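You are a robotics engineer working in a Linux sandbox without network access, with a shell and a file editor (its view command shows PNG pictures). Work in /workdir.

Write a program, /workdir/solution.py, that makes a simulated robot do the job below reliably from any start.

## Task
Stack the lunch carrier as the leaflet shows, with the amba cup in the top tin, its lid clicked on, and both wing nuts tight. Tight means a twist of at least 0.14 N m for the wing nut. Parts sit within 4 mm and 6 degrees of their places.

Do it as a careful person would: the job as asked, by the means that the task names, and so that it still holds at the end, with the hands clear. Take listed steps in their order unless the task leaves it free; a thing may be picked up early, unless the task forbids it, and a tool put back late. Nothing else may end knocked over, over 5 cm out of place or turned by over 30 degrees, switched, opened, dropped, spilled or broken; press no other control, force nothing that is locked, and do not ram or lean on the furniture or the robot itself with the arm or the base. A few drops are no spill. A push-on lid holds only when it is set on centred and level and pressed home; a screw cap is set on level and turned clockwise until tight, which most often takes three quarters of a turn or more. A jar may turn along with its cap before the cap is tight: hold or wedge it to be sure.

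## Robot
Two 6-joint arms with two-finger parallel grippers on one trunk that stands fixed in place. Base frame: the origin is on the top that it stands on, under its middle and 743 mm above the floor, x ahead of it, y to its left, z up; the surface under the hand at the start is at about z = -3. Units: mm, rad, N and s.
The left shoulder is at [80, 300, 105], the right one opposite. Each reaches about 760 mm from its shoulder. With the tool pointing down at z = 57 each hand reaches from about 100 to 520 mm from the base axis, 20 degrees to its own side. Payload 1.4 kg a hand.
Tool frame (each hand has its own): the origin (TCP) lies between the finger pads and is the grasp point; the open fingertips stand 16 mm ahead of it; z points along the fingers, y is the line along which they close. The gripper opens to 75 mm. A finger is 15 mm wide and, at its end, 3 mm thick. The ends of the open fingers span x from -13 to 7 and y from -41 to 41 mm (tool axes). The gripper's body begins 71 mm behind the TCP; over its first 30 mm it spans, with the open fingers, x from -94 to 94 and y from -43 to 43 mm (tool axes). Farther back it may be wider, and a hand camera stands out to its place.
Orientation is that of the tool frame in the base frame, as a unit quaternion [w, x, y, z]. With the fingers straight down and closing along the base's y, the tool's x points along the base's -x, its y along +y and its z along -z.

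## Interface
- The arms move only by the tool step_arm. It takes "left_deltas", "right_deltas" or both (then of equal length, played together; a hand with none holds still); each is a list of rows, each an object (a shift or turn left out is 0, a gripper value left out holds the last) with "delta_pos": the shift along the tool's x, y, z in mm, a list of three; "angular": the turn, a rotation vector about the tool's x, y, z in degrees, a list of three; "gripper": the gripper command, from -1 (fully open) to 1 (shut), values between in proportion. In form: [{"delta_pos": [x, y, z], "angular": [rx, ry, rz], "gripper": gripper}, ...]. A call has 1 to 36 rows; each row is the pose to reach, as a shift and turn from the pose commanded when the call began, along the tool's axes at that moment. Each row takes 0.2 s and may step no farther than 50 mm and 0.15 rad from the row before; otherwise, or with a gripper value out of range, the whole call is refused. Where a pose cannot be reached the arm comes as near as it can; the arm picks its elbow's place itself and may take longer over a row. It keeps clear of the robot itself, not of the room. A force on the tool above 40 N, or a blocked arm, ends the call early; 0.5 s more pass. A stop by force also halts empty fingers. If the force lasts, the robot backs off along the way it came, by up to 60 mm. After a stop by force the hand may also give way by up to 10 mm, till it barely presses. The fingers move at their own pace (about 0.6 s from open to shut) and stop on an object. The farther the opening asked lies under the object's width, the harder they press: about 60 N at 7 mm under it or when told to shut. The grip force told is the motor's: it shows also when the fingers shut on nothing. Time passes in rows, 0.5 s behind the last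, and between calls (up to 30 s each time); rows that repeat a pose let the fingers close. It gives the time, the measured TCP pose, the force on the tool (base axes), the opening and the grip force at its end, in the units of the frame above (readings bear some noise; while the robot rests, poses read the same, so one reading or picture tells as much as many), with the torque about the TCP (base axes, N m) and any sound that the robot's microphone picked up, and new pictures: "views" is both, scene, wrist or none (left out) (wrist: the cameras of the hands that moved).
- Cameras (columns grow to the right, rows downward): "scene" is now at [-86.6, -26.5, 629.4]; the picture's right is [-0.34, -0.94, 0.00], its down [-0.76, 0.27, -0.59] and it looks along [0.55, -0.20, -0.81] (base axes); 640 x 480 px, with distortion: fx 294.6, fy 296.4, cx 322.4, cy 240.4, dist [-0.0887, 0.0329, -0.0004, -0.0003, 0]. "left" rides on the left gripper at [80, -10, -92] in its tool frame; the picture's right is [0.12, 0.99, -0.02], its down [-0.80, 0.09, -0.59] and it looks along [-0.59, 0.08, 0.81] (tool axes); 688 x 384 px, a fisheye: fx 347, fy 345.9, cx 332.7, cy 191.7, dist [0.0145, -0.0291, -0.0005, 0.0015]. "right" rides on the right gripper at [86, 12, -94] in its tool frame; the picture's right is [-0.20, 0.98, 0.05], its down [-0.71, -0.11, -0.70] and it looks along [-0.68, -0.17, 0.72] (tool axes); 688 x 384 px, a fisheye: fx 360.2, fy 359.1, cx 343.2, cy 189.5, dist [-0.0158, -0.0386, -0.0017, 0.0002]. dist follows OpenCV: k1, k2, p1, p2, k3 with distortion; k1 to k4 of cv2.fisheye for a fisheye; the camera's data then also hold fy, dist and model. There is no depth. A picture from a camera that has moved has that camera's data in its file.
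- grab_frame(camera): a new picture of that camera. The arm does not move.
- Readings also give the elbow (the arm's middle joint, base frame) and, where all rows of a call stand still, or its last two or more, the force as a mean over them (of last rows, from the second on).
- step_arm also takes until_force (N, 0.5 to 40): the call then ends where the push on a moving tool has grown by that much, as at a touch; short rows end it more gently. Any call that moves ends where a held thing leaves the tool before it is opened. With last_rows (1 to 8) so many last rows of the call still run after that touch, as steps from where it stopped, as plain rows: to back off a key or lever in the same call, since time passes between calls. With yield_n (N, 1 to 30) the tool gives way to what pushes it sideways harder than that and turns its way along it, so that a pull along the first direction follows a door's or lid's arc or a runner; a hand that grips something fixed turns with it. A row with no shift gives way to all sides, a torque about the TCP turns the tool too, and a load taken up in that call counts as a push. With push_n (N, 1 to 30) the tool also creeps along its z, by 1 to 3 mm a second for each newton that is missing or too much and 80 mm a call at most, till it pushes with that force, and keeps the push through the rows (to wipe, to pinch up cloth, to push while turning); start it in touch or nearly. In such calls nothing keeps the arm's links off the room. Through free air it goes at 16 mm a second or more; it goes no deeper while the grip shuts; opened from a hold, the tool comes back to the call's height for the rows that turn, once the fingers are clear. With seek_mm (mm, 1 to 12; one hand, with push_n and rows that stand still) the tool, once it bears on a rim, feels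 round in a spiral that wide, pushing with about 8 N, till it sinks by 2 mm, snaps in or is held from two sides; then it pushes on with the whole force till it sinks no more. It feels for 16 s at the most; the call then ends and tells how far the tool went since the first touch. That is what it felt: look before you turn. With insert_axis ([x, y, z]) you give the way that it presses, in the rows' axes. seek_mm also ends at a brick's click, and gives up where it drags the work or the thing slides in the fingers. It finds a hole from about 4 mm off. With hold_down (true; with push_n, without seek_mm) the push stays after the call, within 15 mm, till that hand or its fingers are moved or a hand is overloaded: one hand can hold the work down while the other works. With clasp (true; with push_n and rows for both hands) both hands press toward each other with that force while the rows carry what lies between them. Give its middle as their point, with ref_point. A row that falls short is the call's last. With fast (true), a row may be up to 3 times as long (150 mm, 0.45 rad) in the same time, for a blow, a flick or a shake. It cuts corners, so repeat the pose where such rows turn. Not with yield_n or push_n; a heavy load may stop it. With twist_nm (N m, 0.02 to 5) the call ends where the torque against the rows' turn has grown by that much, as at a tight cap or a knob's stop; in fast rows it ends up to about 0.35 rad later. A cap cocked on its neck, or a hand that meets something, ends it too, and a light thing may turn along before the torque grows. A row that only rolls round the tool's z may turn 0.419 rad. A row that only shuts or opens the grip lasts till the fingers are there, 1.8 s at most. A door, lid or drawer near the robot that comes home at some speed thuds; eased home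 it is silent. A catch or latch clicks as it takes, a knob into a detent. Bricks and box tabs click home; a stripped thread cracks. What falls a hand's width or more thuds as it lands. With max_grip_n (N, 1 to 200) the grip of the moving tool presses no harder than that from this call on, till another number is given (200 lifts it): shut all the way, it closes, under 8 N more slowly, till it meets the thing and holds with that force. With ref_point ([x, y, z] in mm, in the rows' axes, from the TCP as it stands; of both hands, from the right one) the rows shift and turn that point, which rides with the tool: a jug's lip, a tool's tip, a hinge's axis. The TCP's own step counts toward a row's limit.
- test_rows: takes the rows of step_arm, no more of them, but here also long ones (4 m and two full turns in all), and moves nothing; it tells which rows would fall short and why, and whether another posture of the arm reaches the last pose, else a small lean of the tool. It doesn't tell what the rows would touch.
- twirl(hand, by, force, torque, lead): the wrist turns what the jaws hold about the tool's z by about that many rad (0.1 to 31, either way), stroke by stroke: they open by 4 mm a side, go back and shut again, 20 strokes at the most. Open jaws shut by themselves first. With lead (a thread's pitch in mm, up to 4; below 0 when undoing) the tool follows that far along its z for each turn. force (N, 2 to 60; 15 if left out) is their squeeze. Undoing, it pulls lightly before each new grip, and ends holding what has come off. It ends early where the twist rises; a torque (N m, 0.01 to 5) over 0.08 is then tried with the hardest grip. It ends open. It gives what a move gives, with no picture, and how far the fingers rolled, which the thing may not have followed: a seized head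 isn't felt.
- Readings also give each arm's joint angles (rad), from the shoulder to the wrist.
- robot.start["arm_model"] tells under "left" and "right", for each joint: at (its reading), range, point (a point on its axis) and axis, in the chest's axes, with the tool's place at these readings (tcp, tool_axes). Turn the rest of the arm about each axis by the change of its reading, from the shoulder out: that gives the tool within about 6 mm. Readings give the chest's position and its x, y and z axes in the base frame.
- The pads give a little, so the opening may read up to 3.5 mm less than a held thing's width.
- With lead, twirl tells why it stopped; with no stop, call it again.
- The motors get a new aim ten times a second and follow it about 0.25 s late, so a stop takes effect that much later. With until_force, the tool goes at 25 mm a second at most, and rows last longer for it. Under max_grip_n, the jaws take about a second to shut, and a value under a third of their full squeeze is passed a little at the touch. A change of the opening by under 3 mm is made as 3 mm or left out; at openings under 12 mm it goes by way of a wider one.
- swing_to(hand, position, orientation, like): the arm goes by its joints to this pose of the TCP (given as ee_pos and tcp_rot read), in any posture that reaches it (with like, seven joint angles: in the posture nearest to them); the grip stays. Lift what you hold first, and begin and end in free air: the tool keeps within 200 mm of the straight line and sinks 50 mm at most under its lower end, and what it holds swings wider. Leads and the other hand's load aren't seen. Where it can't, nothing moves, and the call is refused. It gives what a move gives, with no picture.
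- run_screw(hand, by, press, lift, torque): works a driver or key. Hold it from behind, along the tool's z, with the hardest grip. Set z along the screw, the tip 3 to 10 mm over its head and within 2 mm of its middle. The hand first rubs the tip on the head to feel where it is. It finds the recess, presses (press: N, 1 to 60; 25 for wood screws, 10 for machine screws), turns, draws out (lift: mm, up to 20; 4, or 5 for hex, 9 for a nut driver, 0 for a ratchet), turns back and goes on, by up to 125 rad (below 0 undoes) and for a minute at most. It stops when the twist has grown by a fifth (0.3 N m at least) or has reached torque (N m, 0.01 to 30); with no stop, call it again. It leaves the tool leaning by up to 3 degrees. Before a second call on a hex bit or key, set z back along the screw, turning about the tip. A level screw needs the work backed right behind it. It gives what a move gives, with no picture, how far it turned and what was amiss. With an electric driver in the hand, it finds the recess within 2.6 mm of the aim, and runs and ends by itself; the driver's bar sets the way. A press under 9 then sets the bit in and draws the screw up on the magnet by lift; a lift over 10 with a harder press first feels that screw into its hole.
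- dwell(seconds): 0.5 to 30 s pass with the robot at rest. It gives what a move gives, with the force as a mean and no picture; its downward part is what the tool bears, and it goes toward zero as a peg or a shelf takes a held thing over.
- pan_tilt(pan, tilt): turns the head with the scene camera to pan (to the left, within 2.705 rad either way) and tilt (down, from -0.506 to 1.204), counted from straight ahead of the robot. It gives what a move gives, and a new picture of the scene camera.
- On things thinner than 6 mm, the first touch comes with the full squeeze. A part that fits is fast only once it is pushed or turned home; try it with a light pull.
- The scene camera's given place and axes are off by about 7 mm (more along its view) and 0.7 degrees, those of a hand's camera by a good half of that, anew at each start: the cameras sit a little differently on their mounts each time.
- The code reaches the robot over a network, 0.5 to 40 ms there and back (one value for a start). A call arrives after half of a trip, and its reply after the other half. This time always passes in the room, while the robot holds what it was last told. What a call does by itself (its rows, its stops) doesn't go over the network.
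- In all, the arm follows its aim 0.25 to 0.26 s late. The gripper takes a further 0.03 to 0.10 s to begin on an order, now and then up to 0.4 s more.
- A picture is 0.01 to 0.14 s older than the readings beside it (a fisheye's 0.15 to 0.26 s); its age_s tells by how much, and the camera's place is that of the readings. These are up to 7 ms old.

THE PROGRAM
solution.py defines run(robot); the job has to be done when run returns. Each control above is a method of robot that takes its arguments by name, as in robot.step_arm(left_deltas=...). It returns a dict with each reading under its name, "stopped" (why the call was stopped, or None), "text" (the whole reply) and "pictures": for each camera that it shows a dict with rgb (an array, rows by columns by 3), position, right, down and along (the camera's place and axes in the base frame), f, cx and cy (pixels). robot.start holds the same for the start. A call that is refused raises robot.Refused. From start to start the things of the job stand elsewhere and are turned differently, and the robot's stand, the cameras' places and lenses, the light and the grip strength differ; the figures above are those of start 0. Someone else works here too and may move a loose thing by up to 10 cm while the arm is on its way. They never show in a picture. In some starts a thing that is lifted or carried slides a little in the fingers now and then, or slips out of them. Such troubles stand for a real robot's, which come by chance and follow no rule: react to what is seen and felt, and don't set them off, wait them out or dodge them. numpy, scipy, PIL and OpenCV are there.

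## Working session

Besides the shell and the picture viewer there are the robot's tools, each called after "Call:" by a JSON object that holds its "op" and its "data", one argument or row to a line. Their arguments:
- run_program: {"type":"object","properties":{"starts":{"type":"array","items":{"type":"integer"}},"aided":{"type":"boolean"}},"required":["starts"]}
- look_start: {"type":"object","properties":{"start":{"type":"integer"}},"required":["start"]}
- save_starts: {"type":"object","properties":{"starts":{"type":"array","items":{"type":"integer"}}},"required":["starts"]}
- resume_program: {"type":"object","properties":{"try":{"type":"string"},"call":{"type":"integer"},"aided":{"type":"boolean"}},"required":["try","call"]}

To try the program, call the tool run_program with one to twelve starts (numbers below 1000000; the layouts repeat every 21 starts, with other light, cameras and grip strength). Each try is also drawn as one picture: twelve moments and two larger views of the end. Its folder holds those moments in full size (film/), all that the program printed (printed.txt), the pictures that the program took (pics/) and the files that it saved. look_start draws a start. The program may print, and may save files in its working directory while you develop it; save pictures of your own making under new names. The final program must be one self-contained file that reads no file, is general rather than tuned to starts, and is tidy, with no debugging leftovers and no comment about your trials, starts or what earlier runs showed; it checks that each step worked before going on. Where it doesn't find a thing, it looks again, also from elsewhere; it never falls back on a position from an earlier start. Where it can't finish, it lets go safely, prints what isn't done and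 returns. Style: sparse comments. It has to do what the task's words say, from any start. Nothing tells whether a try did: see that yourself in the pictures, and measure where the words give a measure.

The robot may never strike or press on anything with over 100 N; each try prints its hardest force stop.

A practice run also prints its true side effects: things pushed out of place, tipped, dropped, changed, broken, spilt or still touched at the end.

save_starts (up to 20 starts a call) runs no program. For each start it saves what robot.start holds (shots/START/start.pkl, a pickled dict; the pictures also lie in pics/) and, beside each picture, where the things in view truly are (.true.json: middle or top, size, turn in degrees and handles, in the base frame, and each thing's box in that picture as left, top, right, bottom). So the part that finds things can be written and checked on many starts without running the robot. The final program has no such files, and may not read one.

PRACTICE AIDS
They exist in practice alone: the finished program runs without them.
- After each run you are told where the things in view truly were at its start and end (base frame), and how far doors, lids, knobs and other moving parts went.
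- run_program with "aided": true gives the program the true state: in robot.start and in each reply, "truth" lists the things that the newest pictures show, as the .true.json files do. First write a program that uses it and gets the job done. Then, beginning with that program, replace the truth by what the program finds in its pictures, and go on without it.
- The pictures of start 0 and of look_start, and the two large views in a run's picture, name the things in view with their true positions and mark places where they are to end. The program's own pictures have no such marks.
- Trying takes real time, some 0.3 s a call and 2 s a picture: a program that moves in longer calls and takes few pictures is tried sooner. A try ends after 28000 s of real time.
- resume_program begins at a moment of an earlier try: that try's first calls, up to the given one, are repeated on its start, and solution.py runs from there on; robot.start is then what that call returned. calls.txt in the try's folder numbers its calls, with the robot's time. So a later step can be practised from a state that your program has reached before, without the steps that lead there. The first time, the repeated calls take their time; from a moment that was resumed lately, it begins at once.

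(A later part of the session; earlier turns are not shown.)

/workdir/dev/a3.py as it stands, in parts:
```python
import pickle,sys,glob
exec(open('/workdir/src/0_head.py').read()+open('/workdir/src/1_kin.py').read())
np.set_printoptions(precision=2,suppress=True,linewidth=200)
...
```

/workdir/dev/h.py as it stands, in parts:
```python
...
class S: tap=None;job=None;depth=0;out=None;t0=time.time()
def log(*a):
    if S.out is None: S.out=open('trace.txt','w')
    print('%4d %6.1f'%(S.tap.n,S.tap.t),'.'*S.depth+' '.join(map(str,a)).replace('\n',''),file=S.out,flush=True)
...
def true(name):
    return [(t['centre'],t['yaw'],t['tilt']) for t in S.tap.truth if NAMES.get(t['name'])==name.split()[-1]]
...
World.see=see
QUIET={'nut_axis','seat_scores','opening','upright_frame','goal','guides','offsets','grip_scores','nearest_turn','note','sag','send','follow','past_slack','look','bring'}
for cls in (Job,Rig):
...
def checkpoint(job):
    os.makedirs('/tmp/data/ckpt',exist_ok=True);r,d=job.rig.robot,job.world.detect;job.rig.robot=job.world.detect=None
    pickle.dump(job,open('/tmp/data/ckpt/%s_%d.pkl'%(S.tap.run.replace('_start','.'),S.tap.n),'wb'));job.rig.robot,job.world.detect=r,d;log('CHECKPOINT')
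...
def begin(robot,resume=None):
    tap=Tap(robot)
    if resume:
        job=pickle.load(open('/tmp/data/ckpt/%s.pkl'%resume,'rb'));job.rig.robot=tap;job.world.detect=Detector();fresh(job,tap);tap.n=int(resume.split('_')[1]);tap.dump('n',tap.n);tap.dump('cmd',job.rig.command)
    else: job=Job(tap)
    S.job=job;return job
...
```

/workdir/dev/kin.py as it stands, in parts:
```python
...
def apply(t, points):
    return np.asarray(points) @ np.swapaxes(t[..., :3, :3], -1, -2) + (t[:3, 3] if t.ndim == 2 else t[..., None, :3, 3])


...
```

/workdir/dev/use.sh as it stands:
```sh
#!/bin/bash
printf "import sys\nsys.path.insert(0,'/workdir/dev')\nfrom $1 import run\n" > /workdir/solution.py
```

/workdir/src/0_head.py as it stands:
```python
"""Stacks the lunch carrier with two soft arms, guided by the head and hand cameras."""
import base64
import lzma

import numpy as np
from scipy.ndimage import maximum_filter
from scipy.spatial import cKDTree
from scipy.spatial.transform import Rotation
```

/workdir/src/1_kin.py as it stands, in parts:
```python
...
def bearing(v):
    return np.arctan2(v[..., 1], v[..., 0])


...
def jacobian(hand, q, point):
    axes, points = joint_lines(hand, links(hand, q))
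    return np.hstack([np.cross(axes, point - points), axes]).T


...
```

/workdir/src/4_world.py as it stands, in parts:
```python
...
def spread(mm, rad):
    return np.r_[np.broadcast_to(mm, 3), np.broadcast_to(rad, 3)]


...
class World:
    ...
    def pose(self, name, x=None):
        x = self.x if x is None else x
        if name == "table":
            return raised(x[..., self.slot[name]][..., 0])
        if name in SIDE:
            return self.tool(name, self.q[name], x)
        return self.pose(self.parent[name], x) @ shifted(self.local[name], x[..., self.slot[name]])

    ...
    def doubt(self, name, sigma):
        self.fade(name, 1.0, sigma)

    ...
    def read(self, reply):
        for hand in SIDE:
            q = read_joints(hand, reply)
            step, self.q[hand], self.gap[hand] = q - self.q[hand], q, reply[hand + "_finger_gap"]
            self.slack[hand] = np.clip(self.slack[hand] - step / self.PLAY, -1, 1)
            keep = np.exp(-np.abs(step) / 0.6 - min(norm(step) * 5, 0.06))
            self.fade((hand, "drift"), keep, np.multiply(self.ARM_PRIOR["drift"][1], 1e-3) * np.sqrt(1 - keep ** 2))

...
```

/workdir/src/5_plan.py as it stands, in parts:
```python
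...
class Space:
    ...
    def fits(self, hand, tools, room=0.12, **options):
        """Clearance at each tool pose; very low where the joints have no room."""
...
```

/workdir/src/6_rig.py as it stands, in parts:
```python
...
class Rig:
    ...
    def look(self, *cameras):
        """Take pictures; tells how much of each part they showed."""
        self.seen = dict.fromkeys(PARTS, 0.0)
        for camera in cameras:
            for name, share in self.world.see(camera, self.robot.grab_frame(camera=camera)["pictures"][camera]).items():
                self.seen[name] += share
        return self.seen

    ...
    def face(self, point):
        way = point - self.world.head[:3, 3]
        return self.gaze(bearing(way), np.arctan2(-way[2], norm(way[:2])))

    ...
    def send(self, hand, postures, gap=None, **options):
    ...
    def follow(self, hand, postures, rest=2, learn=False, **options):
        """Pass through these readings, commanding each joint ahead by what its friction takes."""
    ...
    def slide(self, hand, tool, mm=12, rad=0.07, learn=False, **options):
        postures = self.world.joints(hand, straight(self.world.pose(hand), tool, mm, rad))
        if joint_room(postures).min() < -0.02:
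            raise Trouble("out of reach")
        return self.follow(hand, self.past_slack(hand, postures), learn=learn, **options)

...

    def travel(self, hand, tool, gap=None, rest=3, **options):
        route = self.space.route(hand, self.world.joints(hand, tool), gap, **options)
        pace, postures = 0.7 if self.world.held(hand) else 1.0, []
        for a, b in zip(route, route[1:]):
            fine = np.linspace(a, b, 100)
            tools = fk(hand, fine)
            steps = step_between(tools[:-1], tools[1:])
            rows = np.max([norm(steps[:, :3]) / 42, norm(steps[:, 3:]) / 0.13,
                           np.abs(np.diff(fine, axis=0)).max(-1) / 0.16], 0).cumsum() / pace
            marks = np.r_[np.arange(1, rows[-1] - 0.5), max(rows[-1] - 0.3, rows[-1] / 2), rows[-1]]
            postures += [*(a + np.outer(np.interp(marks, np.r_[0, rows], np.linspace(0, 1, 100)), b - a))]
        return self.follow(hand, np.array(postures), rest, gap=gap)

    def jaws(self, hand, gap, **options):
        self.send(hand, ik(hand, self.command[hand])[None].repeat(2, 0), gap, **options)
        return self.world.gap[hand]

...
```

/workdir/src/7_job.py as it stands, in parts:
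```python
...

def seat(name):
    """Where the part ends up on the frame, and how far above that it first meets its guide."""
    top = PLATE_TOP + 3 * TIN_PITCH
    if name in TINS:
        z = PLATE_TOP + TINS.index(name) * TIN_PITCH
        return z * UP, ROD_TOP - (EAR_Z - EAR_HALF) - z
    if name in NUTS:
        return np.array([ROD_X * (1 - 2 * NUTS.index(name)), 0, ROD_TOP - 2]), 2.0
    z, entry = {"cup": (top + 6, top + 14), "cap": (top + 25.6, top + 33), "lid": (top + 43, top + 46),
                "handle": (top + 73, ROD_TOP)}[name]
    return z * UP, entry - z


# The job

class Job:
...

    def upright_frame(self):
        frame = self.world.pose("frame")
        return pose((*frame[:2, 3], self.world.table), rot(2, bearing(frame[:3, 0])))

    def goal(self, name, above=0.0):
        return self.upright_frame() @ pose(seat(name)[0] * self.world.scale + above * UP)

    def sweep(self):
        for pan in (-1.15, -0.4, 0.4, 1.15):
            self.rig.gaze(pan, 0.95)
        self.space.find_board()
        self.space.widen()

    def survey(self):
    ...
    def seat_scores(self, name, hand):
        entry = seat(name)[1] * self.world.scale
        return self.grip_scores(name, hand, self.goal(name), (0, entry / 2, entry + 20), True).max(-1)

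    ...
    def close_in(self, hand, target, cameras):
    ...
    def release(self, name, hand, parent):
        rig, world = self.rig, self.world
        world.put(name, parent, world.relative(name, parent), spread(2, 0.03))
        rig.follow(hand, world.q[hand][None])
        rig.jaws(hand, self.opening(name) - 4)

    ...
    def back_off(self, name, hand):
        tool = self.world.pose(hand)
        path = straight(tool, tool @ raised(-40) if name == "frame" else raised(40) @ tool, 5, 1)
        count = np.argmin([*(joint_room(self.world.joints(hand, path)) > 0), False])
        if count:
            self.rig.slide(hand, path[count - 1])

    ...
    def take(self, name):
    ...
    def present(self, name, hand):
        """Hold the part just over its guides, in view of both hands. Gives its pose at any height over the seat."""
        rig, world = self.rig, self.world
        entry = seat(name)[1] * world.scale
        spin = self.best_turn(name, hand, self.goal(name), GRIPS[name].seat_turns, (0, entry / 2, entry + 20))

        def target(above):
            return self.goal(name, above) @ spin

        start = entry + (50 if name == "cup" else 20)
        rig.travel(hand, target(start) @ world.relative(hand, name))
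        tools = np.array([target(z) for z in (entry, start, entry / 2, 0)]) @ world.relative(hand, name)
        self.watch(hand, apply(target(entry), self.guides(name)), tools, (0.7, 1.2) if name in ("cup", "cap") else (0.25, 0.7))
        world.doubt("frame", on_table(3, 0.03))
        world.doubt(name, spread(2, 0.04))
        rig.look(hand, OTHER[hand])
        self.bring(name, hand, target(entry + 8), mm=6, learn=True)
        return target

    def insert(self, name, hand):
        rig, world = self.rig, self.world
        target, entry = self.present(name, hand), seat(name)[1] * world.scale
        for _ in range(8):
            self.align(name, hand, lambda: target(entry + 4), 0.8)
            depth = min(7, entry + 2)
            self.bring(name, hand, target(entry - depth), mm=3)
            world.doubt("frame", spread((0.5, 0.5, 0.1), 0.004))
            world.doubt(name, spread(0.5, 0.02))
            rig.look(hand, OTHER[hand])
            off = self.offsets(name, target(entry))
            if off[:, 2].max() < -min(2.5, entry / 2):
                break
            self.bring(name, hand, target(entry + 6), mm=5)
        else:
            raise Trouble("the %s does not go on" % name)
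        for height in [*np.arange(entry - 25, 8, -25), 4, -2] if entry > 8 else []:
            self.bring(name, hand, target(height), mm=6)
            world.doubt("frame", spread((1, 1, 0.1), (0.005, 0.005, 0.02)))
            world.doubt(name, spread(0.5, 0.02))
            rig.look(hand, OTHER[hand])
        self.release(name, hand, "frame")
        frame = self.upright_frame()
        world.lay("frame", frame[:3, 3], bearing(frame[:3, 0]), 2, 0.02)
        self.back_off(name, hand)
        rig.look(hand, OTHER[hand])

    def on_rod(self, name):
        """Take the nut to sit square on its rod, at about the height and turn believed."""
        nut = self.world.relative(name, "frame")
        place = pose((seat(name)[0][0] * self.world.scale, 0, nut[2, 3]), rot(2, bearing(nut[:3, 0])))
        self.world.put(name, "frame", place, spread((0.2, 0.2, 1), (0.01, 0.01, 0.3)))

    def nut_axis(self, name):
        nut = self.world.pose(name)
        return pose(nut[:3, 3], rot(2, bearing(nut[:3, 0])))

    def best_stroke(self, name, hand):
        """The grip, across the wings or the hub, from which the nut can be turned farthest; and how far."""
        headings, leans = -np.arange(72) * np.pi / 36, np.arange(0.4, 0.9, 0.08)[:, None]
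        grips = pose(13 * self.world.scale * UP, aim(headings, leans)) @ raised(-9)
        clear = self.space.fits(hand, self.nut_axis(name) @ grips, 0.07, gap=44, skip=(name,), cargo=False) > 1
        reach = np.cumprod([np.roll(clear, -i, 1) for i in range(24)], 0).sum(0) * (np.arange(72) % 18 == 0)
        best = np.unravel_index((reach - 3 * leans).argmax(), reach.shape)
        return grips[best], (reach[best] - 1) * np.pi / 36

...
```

Call:
{"op": "resume_program", "data": {
  "try": "020_start5",
  "call": 81,
  "aided": true
}}

```text
start 5: the program ran to its end; ended at 252 s after 137 calls; force stops 0; side effects: none; picture: runs/023_start5/film.png
truly, at the start (base frame, mm): carrier frame middle [409.0, 74.0, 101.0], turned 157.0 degrees; red stew tin middle [209.0, 331.0, 16.0], turned -90.0 degrees; green dolma tin middle [404.0, -112.0, 16.0], turned 85.0 degrees; blue rice tin middle [212.0, 165.0, 16.0], turned 27.0 degrees; cream salad tin middle [384.0, 457.0, 16.0], turned -68.0 degrees; amba cup middle [546.0, -292.0, 7.0], turned 160.0 degrees; steel carrier lid middle [450.0, 240.0, 8.0], turned -126.0 degrees; carrier handle middle [546.0, 439.0, 19.0], turned -155.0 degrees; yellow cup lid middle [377.0, -378.0, -2.0], turned -106.0 degrees; wing nut middle [281.0, -230.0, 0.0], turned 149.0 degrees; wing nut middle [546.0, -192.0, 0.0], turned 106.0 degrees; peg block middle [478.0, -265.0, 15.0], turned -113.0 degrees; lunch carrier leaflet middle [626.0, 66.0, 126.0], turned -87.0 degrees
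truly, at the end (base frame, mm): carrier frame middle [379.0, 81.0, 101.0], turned 57.0 degrees; red stew tin middle [209.0, 331.0, 16.0], turned -90.0 degrees; green dolma tin middle [409.0, -117.0, 16.0], turned 83.0 degrees; blue rice tin middle [212.0, 165.0, 16.0], turned 27.0 degrees; cream salad tin middle [384.0, 457.0, 16.0], turned -68.0 degrees; amba cup middle [546.0, -292.0, 7.0], turned 160.0 degrees; steel carrier lid middle [450.0, 240.0, 8.0], turned -126.0 degrees; carrier handle middle [546.0, 439.0, 19.0], turned -155.0 degrees; yellow cup lid middle [377.0, -378.0, -2.0], turned -106.0 degrees; wing nut middle [415.0, 136.0, 208.0], turned -86.0 degrees; wing nut middle [546.0, -192.0, 0.0], turned 106.0 degrees; lunch carrier leaflet middle [626.0, 66.0, 126.0], turned -87.0 degrees; peg block middle [478.0, -265.0, 15.0], turned -113.0 degrees
[([343.0, 110.0, 211.0], 121.0, 0), ([546.0, -192.0, 0.0], 106.0, 90)]
([351.0, 120.0, 210.0], 16.0, 0) [([399.0, 76.0, 101.0], 138.0, 0)]
([360.0, 126.0, 210.0], -91.0, 0) [([398.0, 73.0, 101.0], 126.0, 0)]
([367.0, 132.0, 210.0], -178.0, 0) [([396.0, 72.0, 101.0], 116.0, 0)]
([375.0, 135.0, 210.0], 91.0, 0) [([392.0, 71.0, 101.0], 105.0, 0)]
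([380.0, 136.0, 209.0], 2.0, 0) [([391.0, 71.0, 101.0], 100.0, 0)]
([386.0, 137.0, 209.0], -86.0, 0) [([391.0, 72.0, 101.0], 95.0, 0)]
([393.0, 139.0, 209.0], -180.0, 0) [([391.0, 73.0, 101.0], 88.0, 0)]
([402.0, 139.0, 209.0], 92.0, 0) [([385.0, 75.0, 101.0], 75.0, 0)]
([409.0, 138.0, 209.0], 3.0, 0) [([383.0, 78.0, 101.0], 67.0, 0)]
([415.0, 136.0, 208.0], -86.0, 0) [([379.0, 81.0, 101.0], 57.0, 0)]
calls 218 cpu 11 real 174
```

```bash
cd /workdir; python3 - <<'E'
p='src/7_job.py';s=open(p).read()
a=s.index("def seat(name):");b=s.index("# The job")
s=s[:a]+'''Seat = namedtuple("Seat", "base x z entry")
SEATS = {  # on which part each one ends, where, and the height at which it first meets its guide
    **{name: Seat("frame", 0, PLATE_TOP + i * TIN_PITCH, ROD_TOP - EAR_Z + EAR_HALF) for i, name in enumerate(TINS)},
    "cup": Seat("cream", 0, 6, 14), "cap": Seat("cup", 0, 22, 27), "lid": Seat("cream", 0, 43, 46),
    "handle": Seat("frame", 0, 208, ROD_TOP),
    NUTS[0]: Seat("frame", ROD_X, ROD_TOP - 4.7, ROD_TOP), NUTS[1]: Seat("frame", -ROD_X, ROD_TOP - 4.7, ROD_TOP),
}


'''+s[b:]
a=s.index("    def upright_frame");b=s.index("    def sweep")
s=s[:a]+'''    def upright(self, name):
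        place = self.world.pose(name)
        return pose(place[:3, 3], rot(2, bearing(place[:3, 0])))

    def goal(self, name, above=0.0):
        seat = SEATS[name]
        return self.upright(seat.base) @ pose(np.array([seat.x, 0, seat.z]) * self.world.scale + above * UP)

    def entry(self, name):
        return (SEATS[name].entry - SEATS[name].z) * self.world.scale

'''+s[b:]
s=s.replace("seat(name)[1] * self.world.scale","self.entry(name)").replace("seat(name)[1] * world.scale","self.entry(name)").replace("seat(name)[0][0]","SEATS[name].x").replace("self.upright_frame()",'self.upright("frame")').replace("self.nut_axis(name)","self.upright(name)")
a=s.index("    def nut_axis");b=s.index("    def best_stroke");s=s[:a]+s[b:]
s=s.replace('self.release(name, hand, "frame")','self.release(name, hand, SEATS[name].base)')
s=s.replace('''    def on_rod(''','''    def press_cap(self, hand):
        rig, world = self.rig, self.world
        headings, leans = np.arange(24) * np.pi / 12, np.arange(0, 0.8, 0.08)[:, None]
        tips = pose(9.4 * world.scale * UP, aim(headings, leans)) @ pose((-4, 0, -16))
        clear = self.space.fits(hand, self.upright("cap") @ tips, 0.15, gap=0, skip=("cap", "cup"))
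        tip = tips[np.unravel_index((np.minimum(clear, 10) - 20 * leans).argmax(), clear.shape)]
        tip = pose(r=self.upright("cap")[:3, :3]) @ tip

        def target(above):
            return pose(world.pose("cap")[:3, 3] + above * UP) @ tip

        rig.jaws(hand, 14)
        rig.travel(hand, target(25), margin=8)
        rig.look(hand, OTHER[hand])
        self.close_in(hand, lambda: target(5), (hand, OTHER[hand]))
        rig.slide(hand, target(-2), 3)
        for force in (8, 14, 20, 26, 32):
            if "click" in rig.push(hand, -force * UP)["text"]:
                break
        rig.follow(hand, world.q[hand][None])
        self.back_off("cap", hand)
        world.doubt("cap", spread(2, 0.05))
        rig.look(hand, OTHER[hand])

    def on_rod(''')
open(p,'w').write(s)
p='src/6_rig.py';s=open(p).read()
s=s.replace('''    def travel(''','''    def push(self, hand, force):
        """Bear on what the fingertips touch, by commanding each joint beyond it as far as its stiffness needs."""
        q = self.world.q[hand]
        torques = jacobian(hand, q, apply(fk(hand, q), 16 * UP))[:3].T @ force / 1e3
        goal = q + torques / self.STIFFNESS + np.tanh(torques / self.STIFFNESS / 0.02) * self.FRICTION
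        return self.send(hand, np.vstack([np.linspace(ik(hand, self.command[hand]), goal, 4)[1:], goal, goal]))

    def travel(''')
open(p,'w').write(s)
p='src/0_head.py';s=open(p).read();s=s.replace("import lzma\n","import lzma\nfrom collections import namedtuple\n");open(p,'w').write(s)
p='dev/h.py';s=open(p).read();s=s.replace("QUIET={'nut_axis',","QUIET={'upright','entry',");open(p,'w').write(s)
E
cat > dev/e7.py <<'E'
from h import *
@guarded
def run(robot):
    S.oracle=1;job=begin(robot);w=job.world;rig=job.rig
    job.survey();P=rig.push
    def push(hand,f):
        r=P(hand,f);rig.look(OTHER[hand]);q=w.q[hand];tau=jacobian(hand,q,fk(hand,q)[:3,3]).T@np.r_[np.multiply(r[hand+'_contact_force'],1e-3),r[hand+'_moment']]
        log('TELL',r[hand+'_contact_force'],(q-ik(hand,rig.command[hand]))*1e3,tau*10,true('cap'));return r
    for name in('cup','cap','lid'):
        S.focus=(name,SEATS[name].base)
        hand=job.take(name);rig.face(w.pose('cream')[:3,3]);checkpoint(job)
        job.insert(name,hand);checkpoint(job);print(name,true(name),true('cream'))
        if name=='cap': rig.push=push;job.press_cap(hand);del rig.push;print(true(name),true('cup'))
E
cd dev; python3 build.py; ./use.sh e7
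```

```text
377082
```

Call:
{"op": "run_program", "data": {
  "starts": [1,4,12],
  "aided": true
}}

```text
start 1: the program ran to its end; ended at 171 s after 139 calls; force stops 0; side effects: none; picture: runs/024_start1/film.png
truly, at the start (base frame, mm): carrier frame middle [230.0, -228.0, 99.0], turned -165.0 degrees; red stew tin middle [410.0, -407.0, 16.0], turned -77.0 degrees; green dolma tin middle [440.0, 159.0, 16.0], turned 100.0 degrees; blue rice tin middle [49.0, -480.0, 16.0], turned -28.0 degrees; cream salad tin middle [400.0, -140.0, 16.0], turned -89.0 degrees; amba cup middle [277.0, -595.0, 7.0], turned -152.0 degrees; steel carrier lid middle [166.0, 159.0, 9.0], turned -73.0 degrees; carrier handle middle [155.0, -21.0, 19.0], turned 158.0 degrees; yellow cup lid middle [444.0, -263.0, -1.0], turned 157.0 degrees; wing nut middle [262.0, -498.0, 1.0], turned -154.0 degrees; wing nut middle [312.0, -692.0, 1.0], turned -94.0 degrees; lunch carrier leaflet middle [610.0, -185.0, 123.0], turned -98.0 degrees; peg block middle [443.0, -631.0, 5.0], turned -105.0 degrees
truly, at the end (base frame, mm): carrier frame middle [230.0, -228.0, 99.0], turned -165.0 degrees; red stew tin middle [331.0, -407.0, 16.0], turned -76.0 degrees; green dolma tin middle [440.0, 159.0, 16.0], turned 100.0 degrees; blue rice tin middle [49.0, -480.0, 16.0], turned -28.0 degrees; cream salad tin middle [400.0, -140.0, 16.0], turned -89.0 degrees; steel carrier lid middle [401.0, -139.0, 47.0], turned -118.0 degrees; carrier handle middle [155.0, -21.0, 19.0], turned 158.0 degrees; wing nut middle [312.0, -692.0, 1.0], turned -94.0 degrees; lunch carrier leaflet middle [610.0, -185.0, 123.0], turned -98.0 degrees
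cup [([400.0, -139.0, 14.0], -65.0, 0)] [([400.0, -140.0, 16.0], -89.0, 0)]
cap [([399.0, -139.0, 26.0], 132.0, 0)] [([400.0, -140.0, 16.0], -89.0, 0)]
[([400.0, -139.0, 24.0], 132.0, 0)] [([400.0, -139.0, 14.0], -66.0, 0)]
lid [([401.0, -139.0, 47.0], -118.0, 0)] [([400.0, -140.0, 16.0], -89.0, 0)]
calls 139 cpu 18 real 181

start 4: the program ran to its end; ended at 209 s after 205 calls; force stops 0; side effects: none; picture: runs/024_start4/film.png
truly, at the start (base frame, mm): carrier frame middle [243.0, 218.0, 98.0], turned -26.0 degrees; red stew tin middle [672.0, 532.0, 14.0], turned -119.0 degrees; green dolma tin middle [520.0, 343.0, 14.0], turned 128.0 degrees; blue rice tin middle [170.0, -13.0, 14.0], turned -148.0 degrees; cream salad tin middle [413.0, -9.0, 14.0], turned -107.0 degrees; amba cup middle [87.0, -165.0, 5.0], turned -62.0 degrees; steel carrier lid middle [401.0, 709.0, 6.0], turned 1.0 degrees; carrier handle middle [337.0, 514.0, 16.0], turned 99.0 degrees; yellow cup lid middle [284.0, -120.0, -4.0], turned -102.0 degrees; wing nut middle [334.0, -278.0, -2.0], turned 161.0 degrees; wing nut middle [255.0, -240.0, -2.0], turned 175.0 degrees; peg block middle [449.0, -218.0, 13.0], turned -151.0 degrees
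truly, at the end (base frame, mm): carrier frame middle [243.0, 218.0, 98.0], turned -26.0 degrees; green dolma tin middle [520.0, 343.0, 14.0], turned 128.0 degrees; blue rice tin middle [170.0, -13.0, 14.0], turned -148.0 degrees; cream salad tin middle [410.0, -13.0, 14.0], turned -107.0 degrees; steel carrier lid middle [410.0, -12.0, 45.0], turned -95.0 degrees; carrier handle middle [337.0, 514.0, 16.0], turned 99.0 degrees; wing nut middle [334.0, -278.0, -2.0], turned 161.0 degrees; wing nut middle [255.0, -240.0, -2.0], turned 175.0 degrees; peg block middle [449.0, -218.0, 13.0], turned -151.0 degrees; lunch carrier leaflet middle [668.0, 152.0, 131.0], turned -108.0 degrees
cup [([410.0, -12.0, 11.0], 13.0, 0)] [([410.0, -13.0, 14.0], -107.0, 0)]
cap [([411.0, -12.0, 23.0], 135.0, 0)] [([410.0, -13.0, 14.0], -107.0, 0)]
[([411.0, -12.0, 22.0], 135.0, 0)] [([411.0, -12.0, 11.0], 13.0, 0)]
lid [([410.0, -12.0, 45.0], -95.0, 0)] [([410.0, -13.0, 14.0], -107.0, 0)]
calls 205 cpu 23 real 249

start 12: the program ran to its end; ended at 70 s after 50 calls; force stops 0; side effects: none; picture: runs/024_start12/film.png
truly, at the start (base frame, mm): carrier frame middle [346.0, 189.0, 94.0], turned 6.0 degrees; red stew tin middle [401.0, -82.0, 13.0], turned -92.0 degrees; green dolma tin middle [361.0, 562.0, 13.0], turned 163.0 degrees; blue rice tin middle [195.0, -9.0, 13.0], turned -176.0 degrees; cream salad tin middle [489.0, 332.0, 13.0], turned -108.0 degrees; amba cup middle [215.0, -211.0, 4.0], turned -74.0 degrees; steel carrier lid middle [192.0, 389.0, 6.0], turned -87.0 degrees; carrier handle middle [577.0, 555.0, 15.0], turned 18.0 degrees; yellow cup lid middle [568.0, -276.0, -4.0], turned 16.0 degrees; wing nut middle [433.0,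 -341.0, -2.0], turned -18.0 degrees; wing nut middle [325.0, -302.0, -2.0], turned 134.0 degrees; peg block middle [466.0, -220.0, 2.0], turned -76.0 degrees; lunch carrier leaflet middle [620.0, -24.0, 115.0], turned -94.0 degrees
truly, at the end (base frame, mm): carrier frame middle [346.0, 189.0, 94.0], turned 6.0 degrees; red stew tin middle [401.0, -82.0, 13.0], turned -92.0 degrees; green dolma tin middle [361.0, 562.0, 13.0], turned 163.0 degrees; blue rice tin middle [195.0, -9.0, 13.0], turned -176.0 degrees; cream salad tin middle [489.0, 332.0, 13.0], turned -108.0 degrees; amba cup middle [489.0, 333.0, 11.0], turned -79.0 degrees; steel carrier lid middle [192.0, 389.0, 6.0], turned -87.0 degrees; carrier handle middle [577.0, 555.0, 15.0], turned 18.0 degrees; lunch carrier leaflet middle [620.0, -24.0, 115.0], turned -94.0 degrees
cup [([489.0, 333.0, 11.0], -79.0, 0)] [([489.0, 332.0, 13.0], -108.0, 0)]
  File "/workdir/dev/sol.py", line 1181, in stage
  File "/workdir/dev/h.py", line 55, in g
  File "/workdir/dev/sol.py", line 1172, in shift
sol.Trouble: no way to move the cap
calls 50 cpu 9 real 72
```

```bash
cd /workdir; ls; ls src dev; wc -l src/*; tail -3 dev/train_b.log; ps aux | grep train | head; du -sh /workdir /tmp/data/*; free -m
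```

```text
dev
layouts.txt
m1.png
m2.png
nets
pics
plot_layouts.py
runs
shots
solution.py
src
start0
syn1.log
train_a.log
train_b.log
dev:
__pycache__
a2.py
a3.py
a4.py
a5.py
a6.py
armfit.py
build.py
cam.py
crop.py
devlib.py
diag.py
e1.py
e2.py
e3.py
e4.py
e5.py
e6.py
e7.py
exp_close.py
exp_collect.py
exp_fric.py
gauge.py
geo.py
h.py
hand_view.py
kin.py
leaf.py
leaf1.png
leaf2.png
logs.py
mech.py
mont.py
net.py
plot.py
sfm.py
sol.py
synth.py
t1.log
t2.log
tr.sh
train.py
unpack.py
use.sh
v.py
view.py
weights.txt
zoom.py

src:
0_head.py
1_kin.py
2_vision.py
3_parts.py
4_world.py
5_plan.py
6_rig.py
7_job.py
   10 src/0_head.py
  173 src/1_kin.py
  120 src/2_vision.py
   68 src/3_parts.py
  255 src/4_world.py
  197 src/5_plan.py
  139 src/6_rig.py
  356 src/7_job.py
 1318 total
agent     6363  0.0  0.0   4320  2616 ?        S    09:17   0:00 grep train
448M	/workdir
21M	/tmp/data/ckpt
268M	/tmp/data/logs
104K	/tmp/data/probe.pkl
4.0K	/tmp/data/real
7.3G	/tmp/data/syn
               total        used        free      shared  buff/cache   available
Mem:            3984         576        1549          17        2109        3408
Swap:              0           0           0tail: cannot open 'dev/train_b.log' for reading: No such file or directory
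```

```bash
cd /workdir; cat src/0_head.py src/1_kin.py src/2_vision.py src/3_parts.py
```

```text
"""Stacks the lunch carrier with two soft arms, guided by the head and hand cameras."""
import base64
import lzma
from collections import namedtuple

import numpy as np
from scipy.ndimage import maximum_filter
from scipy.spatial import cKDTree
from scipy.spatial.transform import Rotation

# Geometry and kinematics

SIDE = {"left": 1.0, "right": -1.0}
OTHER = {"left": "right", "right": "left"}
DOWN = np.diag([-1.0, 1.0, -1.0])
UP = np.array([0.0, 0.0, 1.0])
SHOULDER_Z, SHOULDER_OUT, UPPER_ARM, WRIST_DROP = 105.1, 20.0, 264.0, 74.0
FOREARM = np.array([245.0, 0.0, 60.0])
WRIST_IN_TOOL = np.array([-44.0, 0.0, -166.3])
JOINT_LOW = np.array([-2.58, -1.536, -1.536, -3.107, -1.536, -2.059])
JOINT_HIGH = np.array([2.58, 2.059, 1.483, -0.035, 1.536, 2.059])
LINK_MASSES = ((1.4, (0, 0, 130)), (1.0, (120, 0, 55)), (0.47, (20, 0, -55)), (0.4, (0, 0, -35)), (0.7, (-35, 0, -90)))


def norm(v):
    return np.sqrt((np.asarray(v) ** 2).sum(-1))


def wrap(angle, period=2 * np.pi):
    return (angle + period / 2) % period - period / 2


def bearing(v):
    return np.arctan2(v[..., 1], v[..., 0])


def rot(axis, angle):
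    angle = np.asarray(angle, float)
    i, j = (axis + 1) % 3, (axis + 2) % 3
    m = np.zeros(angle.shape + (3, 3))
    m[..., axis, axis] = 1
    m[..., i, i] = m[..., j, j] = np.cos(angle)
    m[..., j, i] = np.sin(angle)
    m[..., i, j] = -m[..., j, i]
    return m


def turn(vector):
    return Rotation.from_rotvec(vector).as_matrix()


def turn_vector(r):
    return Rotation.from_matrix(r).as_rotvec()


def pose(p=(0, 0, 0), r=np.eye(3)):
    p, r = np.asarray(p, float), np.asarray(r, float)
    t = np.zeros(np.broadcast_shapes(p.shape[:-1], r.shape[:-2]) + (4, 4))
    t[..., :3, :3], t[..., :3, 3], t[..., 3, 3] = r, p, 1
    return t


def raised(height):
    return pose(np.multiply.outer(height, UP))


def spun(angle):
    return pose(r=rot(2, angle))


def inv(t):
    r = np.swapaxes(t[..., :3, :3], -1, -2)
    return pose(-(r @ t[..., :3, 3:])[..., 0], r)


def apply(t, points):
    shift = t[:3, 3] if t.ndim == 2 else t[..., None, :3, 3]
    return np.asarray(points) @ np.swapaxes(t[..., :3, :3], -1, -2) + shift


def shifted(t, step):
    """The pose moved, and turned about its own origin, along the outer axes."""
    return pose(t[..., :3, 3] + step[..., :3], turn(step[..., 3:]) @ t[..., :3, :3])


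def step_between(a, b):
    spin = turn_vector(b[..., :3, :3] @ np.swapaxes(a[..., :3, :3], -1, -2))
    return np.concatenate([b[..., :3, 3] - a[..., :3, 3], spin], -1)


def straight(a, b, mm, rad):
    step = step_between(a, b)
    count = int(max(norm(step[:3]) / mm, norm(step[3:]) / rad)) + 1
    return shifted(a, np.outer(np.arange(1, count + 1) / count, step))


def aim(heading, lean, roll=0.0):
    """Tool axes with the fingers leaning from straight down toward the heading."""
    return rot(2, heading) @ rot(1, -np.asarray(lean)) @ DOWN @ rot(2, roll)


def arm_base(hand):
    return np.array([60.0, 300.0 * SIDE[hand], SHOULDER_Z])


def links(hand, q):
    """Poses of the upper arm, forearm, wrist, hand and tool."""
    r = rot(2, q[..., 0])
    p = arm_base(hand) + SHOULDER_OUT * r[..., 0]
    out = []
    for axis, k, reach in ((1, 1, UP * UPPER_ARM), (1, 2, FOREARM), (1, 3, -UP * WRIST_DROP), (0, 4, UP * 0)):
        r = r @ rot(axis, q[..., k])
        out.append(pose(p, r))
        p = p + r @ reach
    r = r @ rot(2, q[..., 5]) @ DOWN
    return out + [pose(p - r @ WRIST_IN_TOOL, r)]


def fk(hand, q):
    return links(hand, q)[-1]


def ik(hand, tool):
    """Joint angles for tool poses; NaN where they are out of reach."""
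    r = tool[..., :3, :3]
    w = tool[..., :3, 3] + r @ WRIST_IN_TOOL - arm_base(hand)
    yaw = bearing(w)
    m = rot(2, -yaw) @ r @ DOWN
    pitch = wrap(np.arctan2(m[..., 0, 2], m[..., 2, 2]) + 0.8) - 0.8
    x = norm(w[..., :2]) - SHOULDER_OUT + WRIST_DROP * np.sin(pitch)
    z = w[..., 2] + WRIST_DROP * np.cos(pitch)
    fore = norm(FOREARM)
    with np.errstate(invalid="ignore"):
        bend = np.arccos((x ** 2 + z ** 2 - UPPER_ARM ** 2 - fore ** 2) / (2 * UPPER_ARM * fore))
    shoulder = np.arctan2(x, z) - np.arctan2(fore * np.sin(bend), UPPER_ARM + fore * np.cos(bend))
    elbow = bend - np.arctan2(FOREARM[0], FOREARM[2])
    return np.stack([yaw, shoulder, elbow, pitch - shoulder - elbow,
                     -np.arcsin(np.clip(m[..., 1, 2], -1, 1)), bearing(m[..., 1, 1::-1])], -1)


def joint_room(q):
    """Distance to the nearest joint stop or singular posture, in rad."""
    room = np.minimum(q - JOINT_LOW, JOINT_HIGH - q).min(-1)
    fore = q[..., 1] + q[..., 2]
    out = (SHOULDER_OUT + UPPER_ARM * np.sin(q[..., 1]) + FOREARM[0] * np.cos(fore) + FOREARM[2] * np.sin(fore)
           - WRIST_DROP * np.sin(fore + q[..., 3]))
    limits = [room, (q[..., 2] + 1.1) / 2, (out - 90) / 200, 1.4 - np.abs(q[..., 4])]
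    return np.nan_to_num(np.min(limits, 0), nan=-1.0)


def joint_lines(hand, frames):
    """Directions of the six joint axes and a point on each."""
    pitch, wrist = frames[0][..., :3, 1], frames[3]
    axes = [np.broadcast_to(UP, pitch.shape), pitch, pitch, pitch, wrist[..., :3, 0], wrist[..., :3, 2]]
    points = [np.broadcast_to(arm_base(hand), pitch.shape)] + [frames[i][..., :3, 3] for i in (0, 1, 2, 3, 3)]
    return np.stack(axes, -2), np.stack(points, -2)


def jacobian(hand, q, point):
    axes, points = joint_lines(hand, links(hand, q))
    return np.hstack([np.cross(axes, point - points), axes]).T


def gravity(hand, q, load):
    """Joint torques from the arm's own weight, and from a load (mass, place in the tool), in N m."""
    frames = links(hand, q)
    axes, points = joint_lines(hand, frames)

    def torque(link, mass, place):
        centre = frames[link][..., :3, :3] @ np.asarray(place, float) + frames[link][..., :3, 3]
        about = (np.cross(centre[..., None, :] - points, -9.81e-3 * mass * UP) * axes).sum(-1)
        return about * (np.arange(6) <= link + 1)

    return sum(torque(i, *link) for i, link in enumerate(LINK_MASSES)), torque(4, *load)


def read_joints(hand, reply):
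    a, s = reply[hand + "_joint angles"], SIDE[hand]
    q = np.array([-s * a[0], a[1], a[3] - np.pi / 2, a[4] - np.pi / 2, s * (a[5] - np.pi / 2), s * a[6]])
    tip = fk(hand, q)[:3, 3]
    jac = jacobian(hand, q, tip)[:3]
    return q + jac.T @ np.linalg.solve(jac @ jac.T + 1e4 * np.eye(3), reply[hand + "_ee_pos"] - tip)

# Cameras and the detector

TINS = ("red", "green", "blue", "cream")
POINT_CLASSES = TINS + ("ear", "tip", "foot", "frame", "knob", "eye", "gripend", "grip", "cup", "cap", "well",
                        "nut", "wing", "hub", "finger", "block", "corner")
CLASSES = POINT_CLASSES + ("rim", "rod", "plate", "cuprim", "capedge", "board")


class Lens:
    def __init__(self, picture):
        self.focal = np.array([picture["f"], picture["fy"]])
        self.centre = np.array([picture["cx"], picture["cy"]])
        self.dist = picture["dist"]
        self.fisheye = picture["model"] == "fisheye"
        self.size = np.array(picture["rgb"].shape[1::-1])

    def pixel(self, p):
        k = self.dist
        if self.fisheye:
            r = norm(p[..., :2]) + 1e-9
            angle = np.arctan2(r, p[..., 2])
            u = np.minimum(angle, 1.3) ** 2
            flat = p[..., :2] * (angle * np.polyval([*k[3::-1], 1], u) / r)[..., None]
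        else:
            x, y = np.moveaxis(p[..., :2] / np.maximum(p[..., 2:], 1e-3), -1, 0)
            u = np.minimum(x * x + y * y, 4)
            g = np.polyval([k[4], k[1], k[0], 1], u)
            flat = np.stack([x * g + 2 * k[2] * x * y + k[3] * (u + 2 * x * x),
                             y * g + 2 * k[3] * x * y + k[2] * (u + 2 * y * y)], -1)
        return flat * self.focal + self.centre

    def ray(self, pixel):
        flat = (pixel - self.centre) / self.focal
        for _ in range(12):
            r = norm(flat)[..., None] + 1e-9
            angle = r if self.fisheye else np.arctan(r)
            ray = np.concatenate([flat * np.sin(angle) / r, np.cos(angle)], -1)
            flat = flat + (pixel - self.pixel(ray)) / self.focal
        return ray

    def shows(self, p, border=0):
        pixel = self.pixel(p)
        return (p[..., 2] > 0.53 * norm(p)) & ((pixel > border) & (pixel < self.size - border)).all(-1)


def camera_pose(picture):
    u, _, v = np.linalg.svd(np.stack([picture["right"], picture["down"], picture["along"]], 1))
    return pose(picture["position"], u @ v)


class Detector:
    """A small U-Net that marks the parts' key points and outlines."""
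    DOWNWARD, UPWARD = (1, 2, 2, 2, 1), (1, 1, 2)

    def __init__(self):
        data, self.layers = lzma.decompress(base64.b85decode("".join(WEIGHTS.split()))), []
        while data:
            rows, columns = map(int, np.frombuffer(data, "<u2", 2))
            step, bias = np.frombuffer(data, "<f2", 2 * columns, 4).astype(np.float32).reshape(2, -1)
            codes = np.frombuffer(data, np.int8, rows * columns, 4 + 4 * columns).reshape(rows, columns)
            self.layers.append((codes * step, bias))
            data = data[4 + (4 + rows) * columns:]

    @staticmethod
    def dense(x, layer):
        return (x.reshape(-1, x.shape[-1]) @ layer[0] + layer[1]).reshape(*x.shape[:-1], -1)

    @staticmethod
    def residual(x, layer):
        h, w, c = x.shape
        flat = np.pad(x, ((1, 2), (1, 1), (0, 0))).reshape(-1, c)
        out = sum(flat[k // 3 * (w + 2) + k % 3:][:h * (w + 2)] @ layer[0][k * c:k * c + c] for k in range(9))
        return np.maximum(x + out.reshape(h, w + 2, c)[:, :w] + layer[1], 0)

    def features(self, rgb):
        x = 2 * np.sqrt(np.pad(rgb, ((0, -rgb.shape[0] % 32), (0, -rgb.shape[1] % 32), (0, 0)))
                        / np.float32(rgb.mean() + 5)) - 2
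        x = np.lib.stride_tricks.sliding_window_view(np.pad(x, ((1, 1), (1, 1), (0, 0)), "edge"), (4, 4, 3))
        x = x[::2, ::2].reshape(len(x) // 2 + 1, -1, 48)
        layers, skips = iter(self.layers), []
        for level, depth in enumerate(self.DOWNWARD):
            if level:
                h, w, c = x.shape
                x = x.reshape(h // 2, 2, w // 2, -1).swapaxes(1, 2).reshape(h // 2, w // 2, -1)
            x = np.maximum(self.dense(x, next(layers)), 0)
            for _ in range(depth):
                x = self.residual(x, next(layers))
            skips.append(x)
        for skip, depth in zip(skips[-2::-1], self.UPWARD):
            x = self.dense(x, next(layers)).reshape(*x.shape[:2], 2, -1).swapaxes(1, 2).reshape(skip.shape)
            x = np.maximum(x + skip, 0)
            for _ in range(depth):
                x = self.residual(x, next(layers))
        return np.maximum(self.dense(x, next(layers)), 0)

    def __call__(self, rgb, upside_down):
        """Rows of class, column, row, score and spread in pixels."""
        features = self.features(rgb[::-1, ::-1] if upside_down else rgb)
        heat = 1 / (1 + np.exp(-np.clip(self.dense(features, self.layers[-2]), -20, 20)))
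        row, column, kind = np.nonzero(heat > 0.15)
        if not len(row):
            return np.zeros((0, 5))
        vote = self.dense(features[row, column], self.layers[-1]).reshape(len(row), -1, 3)[np.arange(len(row)), kind]
        pixel = np.c_[column, row] * 4 + 1.5 + 3 * vote[:, :2]
        if upside_down:
            pixel = np.array(rgb.shape[1::-1]) - 1 - pixel
        score, spread = heat[row, column, kind], np.exp(vote[:, 2])
        votes = np.c_[kind, pixel, score, spread]
        on_curve = kind >= len(POINT_CLASSES)
        found = [*votes[on_curve & (score > 0.5) & (norm(vote[:, :2]) < 0.6)]]
        free = ~on_curve
        peaks = np.nonzero(free & (score > 0.25) & (score == maximum_filter(heat, (3, 3, 1))[row, column, kind]))[0]
        for i in peaks[np.argsort(-score[peaks])]:
            if free[i]:
                near = free & (kind == kind[i]) & (norm(pixel - pixel[i]) < 2.5 + 1.5 * spread[i])
                centre = np.average(pixel[near], 0, (score[near] / spread[near]) ** 2)
                found.append([kind[i], *centre, score[i], spread[i]])
                free &= ~near
        return np.reshape(found, (-1, 5))

# The parts, in mm at scale 1, with the origin in the middle of the underside

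NUTS = ("nut", "second nut")
ROD_X, ROD_TOP, PLATE_TOP = 67.0, 220.7, 6.0
TIN_RADIUS, TIN_HEIGHT, TIN_PITCH, EAR_Z, EAR_HALF = 54.7, 45.6, 43.0, 31.5, 3.5
GRIP_Z, WING_Z = 43.0, 15.0


def ring(radius, z, count=72):
    return rot(2, np.linspace(0, 2 * np.pi, count))[..., 0] * radius + UP * z


def pair(label, x, y, z):
    return [(label, (x, y, z)), (label, (-x, -y, z))]


def solid(radius, low, high, x=0.0, y=0.0, half=(0.0, 0.0), hollow=False):
    """An upright prism over a rectangle with rounded corners, or only its wall."""
    return x, y, (low + high) / 2, *half, (high - low) / 2, radius, hollow


class Part:
    def __init__(self, marks, lines, solids, mass=0.0, rest=np.eye(4)):
        self.marks, self.lines, self.solids, self.mass, self.rest = marks, lines, np.array(solids, float), mass, rest
        shell = []
        for x, y, z, a, b, c, radius, _ in self.solids:
            outline = ring(1.0, 0, 13 if max(a, b, radius) > 15 else 5)[1:]
            outline = outline * radius + np.sign(outline.round(3)) * (a, b, 0) + (x, y, z)
            shell += [outline + UP * dz for dz in np.linspace(-c, c, int(c / 15) + 2)]
        self.shell = np.concatenate(shell)

    def distance(self, points):
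        s = self.solids
        off = np.abs(points[..., None, :] - s[:, :3]) - s[:, 3:6]
        across = np.hypot(np.maximum(off[..., 0], 0), np.maximum(off[..., 1], 0)) - s[:, 6]
        across = np.where(s[:, 7] > 0, np.abs(across) - 1.5, across)
        outside = np.hypot(np.maximum(across, 0), np.maximum(off[..., 2], 0))
        return (outside + np.minimum(np.maximum(across, off[..., 2]), 0)).min(-1)


def tin(colour, food_top, extra=()):
    ears = [solid(11.5, EAR_Z - EAR_HALF, EAR_Z + EAR_HALF, x) for x in (ROD_X, -ROD_X)]
    return Part([(colour, (0, 0, TIN_HEIGHT)), *pair("ear", ROD_X, 0, EAR_Z), *extra],
                [("rim", ring(TIN_RADIUS, TIN_HEIGHT))],
                [solid(TIN_RADIUS, 0, 46, hollow=True), solid(TIN_RADIUS, 0, food_top), *ears], 0.4)


NUT = Part([("nut", (0, 0, 8)), ("hub", (0, 0, 0)), *pair("wing", 12, 0, WING_Z)], [],
           [solid(6.5, 0, 10), solid(1.7, 5, 18.4, half=(14, 0))], rest=pose((0, 8, 6.5), rot(0, np.pi / 2)))
PARTS = {
    "frame": Part([("frame", (0, 0, PLATE_TOP)), *pair("tip", ROD_X, 0, ROD_TOP), *pair("foot", ROD_X, 0, PLATE_TOP)],
                  [("plate", ring(59.7, PLATE_TOP - 0.3)),
                   *[("rod", np.linspace((x, 0, 9), (x, 0, ROD_TOP - 2), 50)) for x in (ROD_X, -ROD_X)]],
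                  [solid(60, 0, PLATE_TOP), solid(11, 0, PLATE_TOP, half=(ROD_X, 0)),
                   solid(2.8, 0, ROD_TOP, ROD_X), solid(2.8, 0, ROD_TOP, -ROD_X)], 0.4),
    "red": tin("red", 29), "green": tin("green", 29), "blue": tin("blue", 29),
    "cream": tin("cream", 14, [("well", (0, 0, 14))]),
    "cup": Part([("cup", (0, 0, 27))], [("cuprim", ring(20.2, 27, 48))], [solid(21, 0, 27)], 0.04),
    "cap": Part([("cap", (0, 0, 9.4))], [("capedge", ring(24.3, 9.2, 48))], [solid(24.5, 0, 9.4)]),
    "lid": Part([("knob", (0, 0, 30))], [("plate", ring(56, 4.6))],
                [solid(56, 0, 7), solid(36, 0, 13), solid(13, 0, 30)], 0.12),
    "handle": Part([("grip", (0, 0, GRIP_Z)), *pair("eye", ROD_X, 0, 2), *pair("gripend", 0, 32, GRIP_Z)], [],
                   [solid(11, 0, 4, half=(ROD_X, 0)), solid(7, 0, 4, half=(0, 41)), solid(3, 0, 46, y=42),
                    solid(3, 0, 46, y=-42), solid(8, 35, 51, half=(0, 26))], 0.1),
    NUTS[0]: NUT, NUTS[1]: NUT,
    "block": Part(pair("block", 44, 0, 16), [], [solid(4, 0, 44, half=(51, 18))]),
}
```

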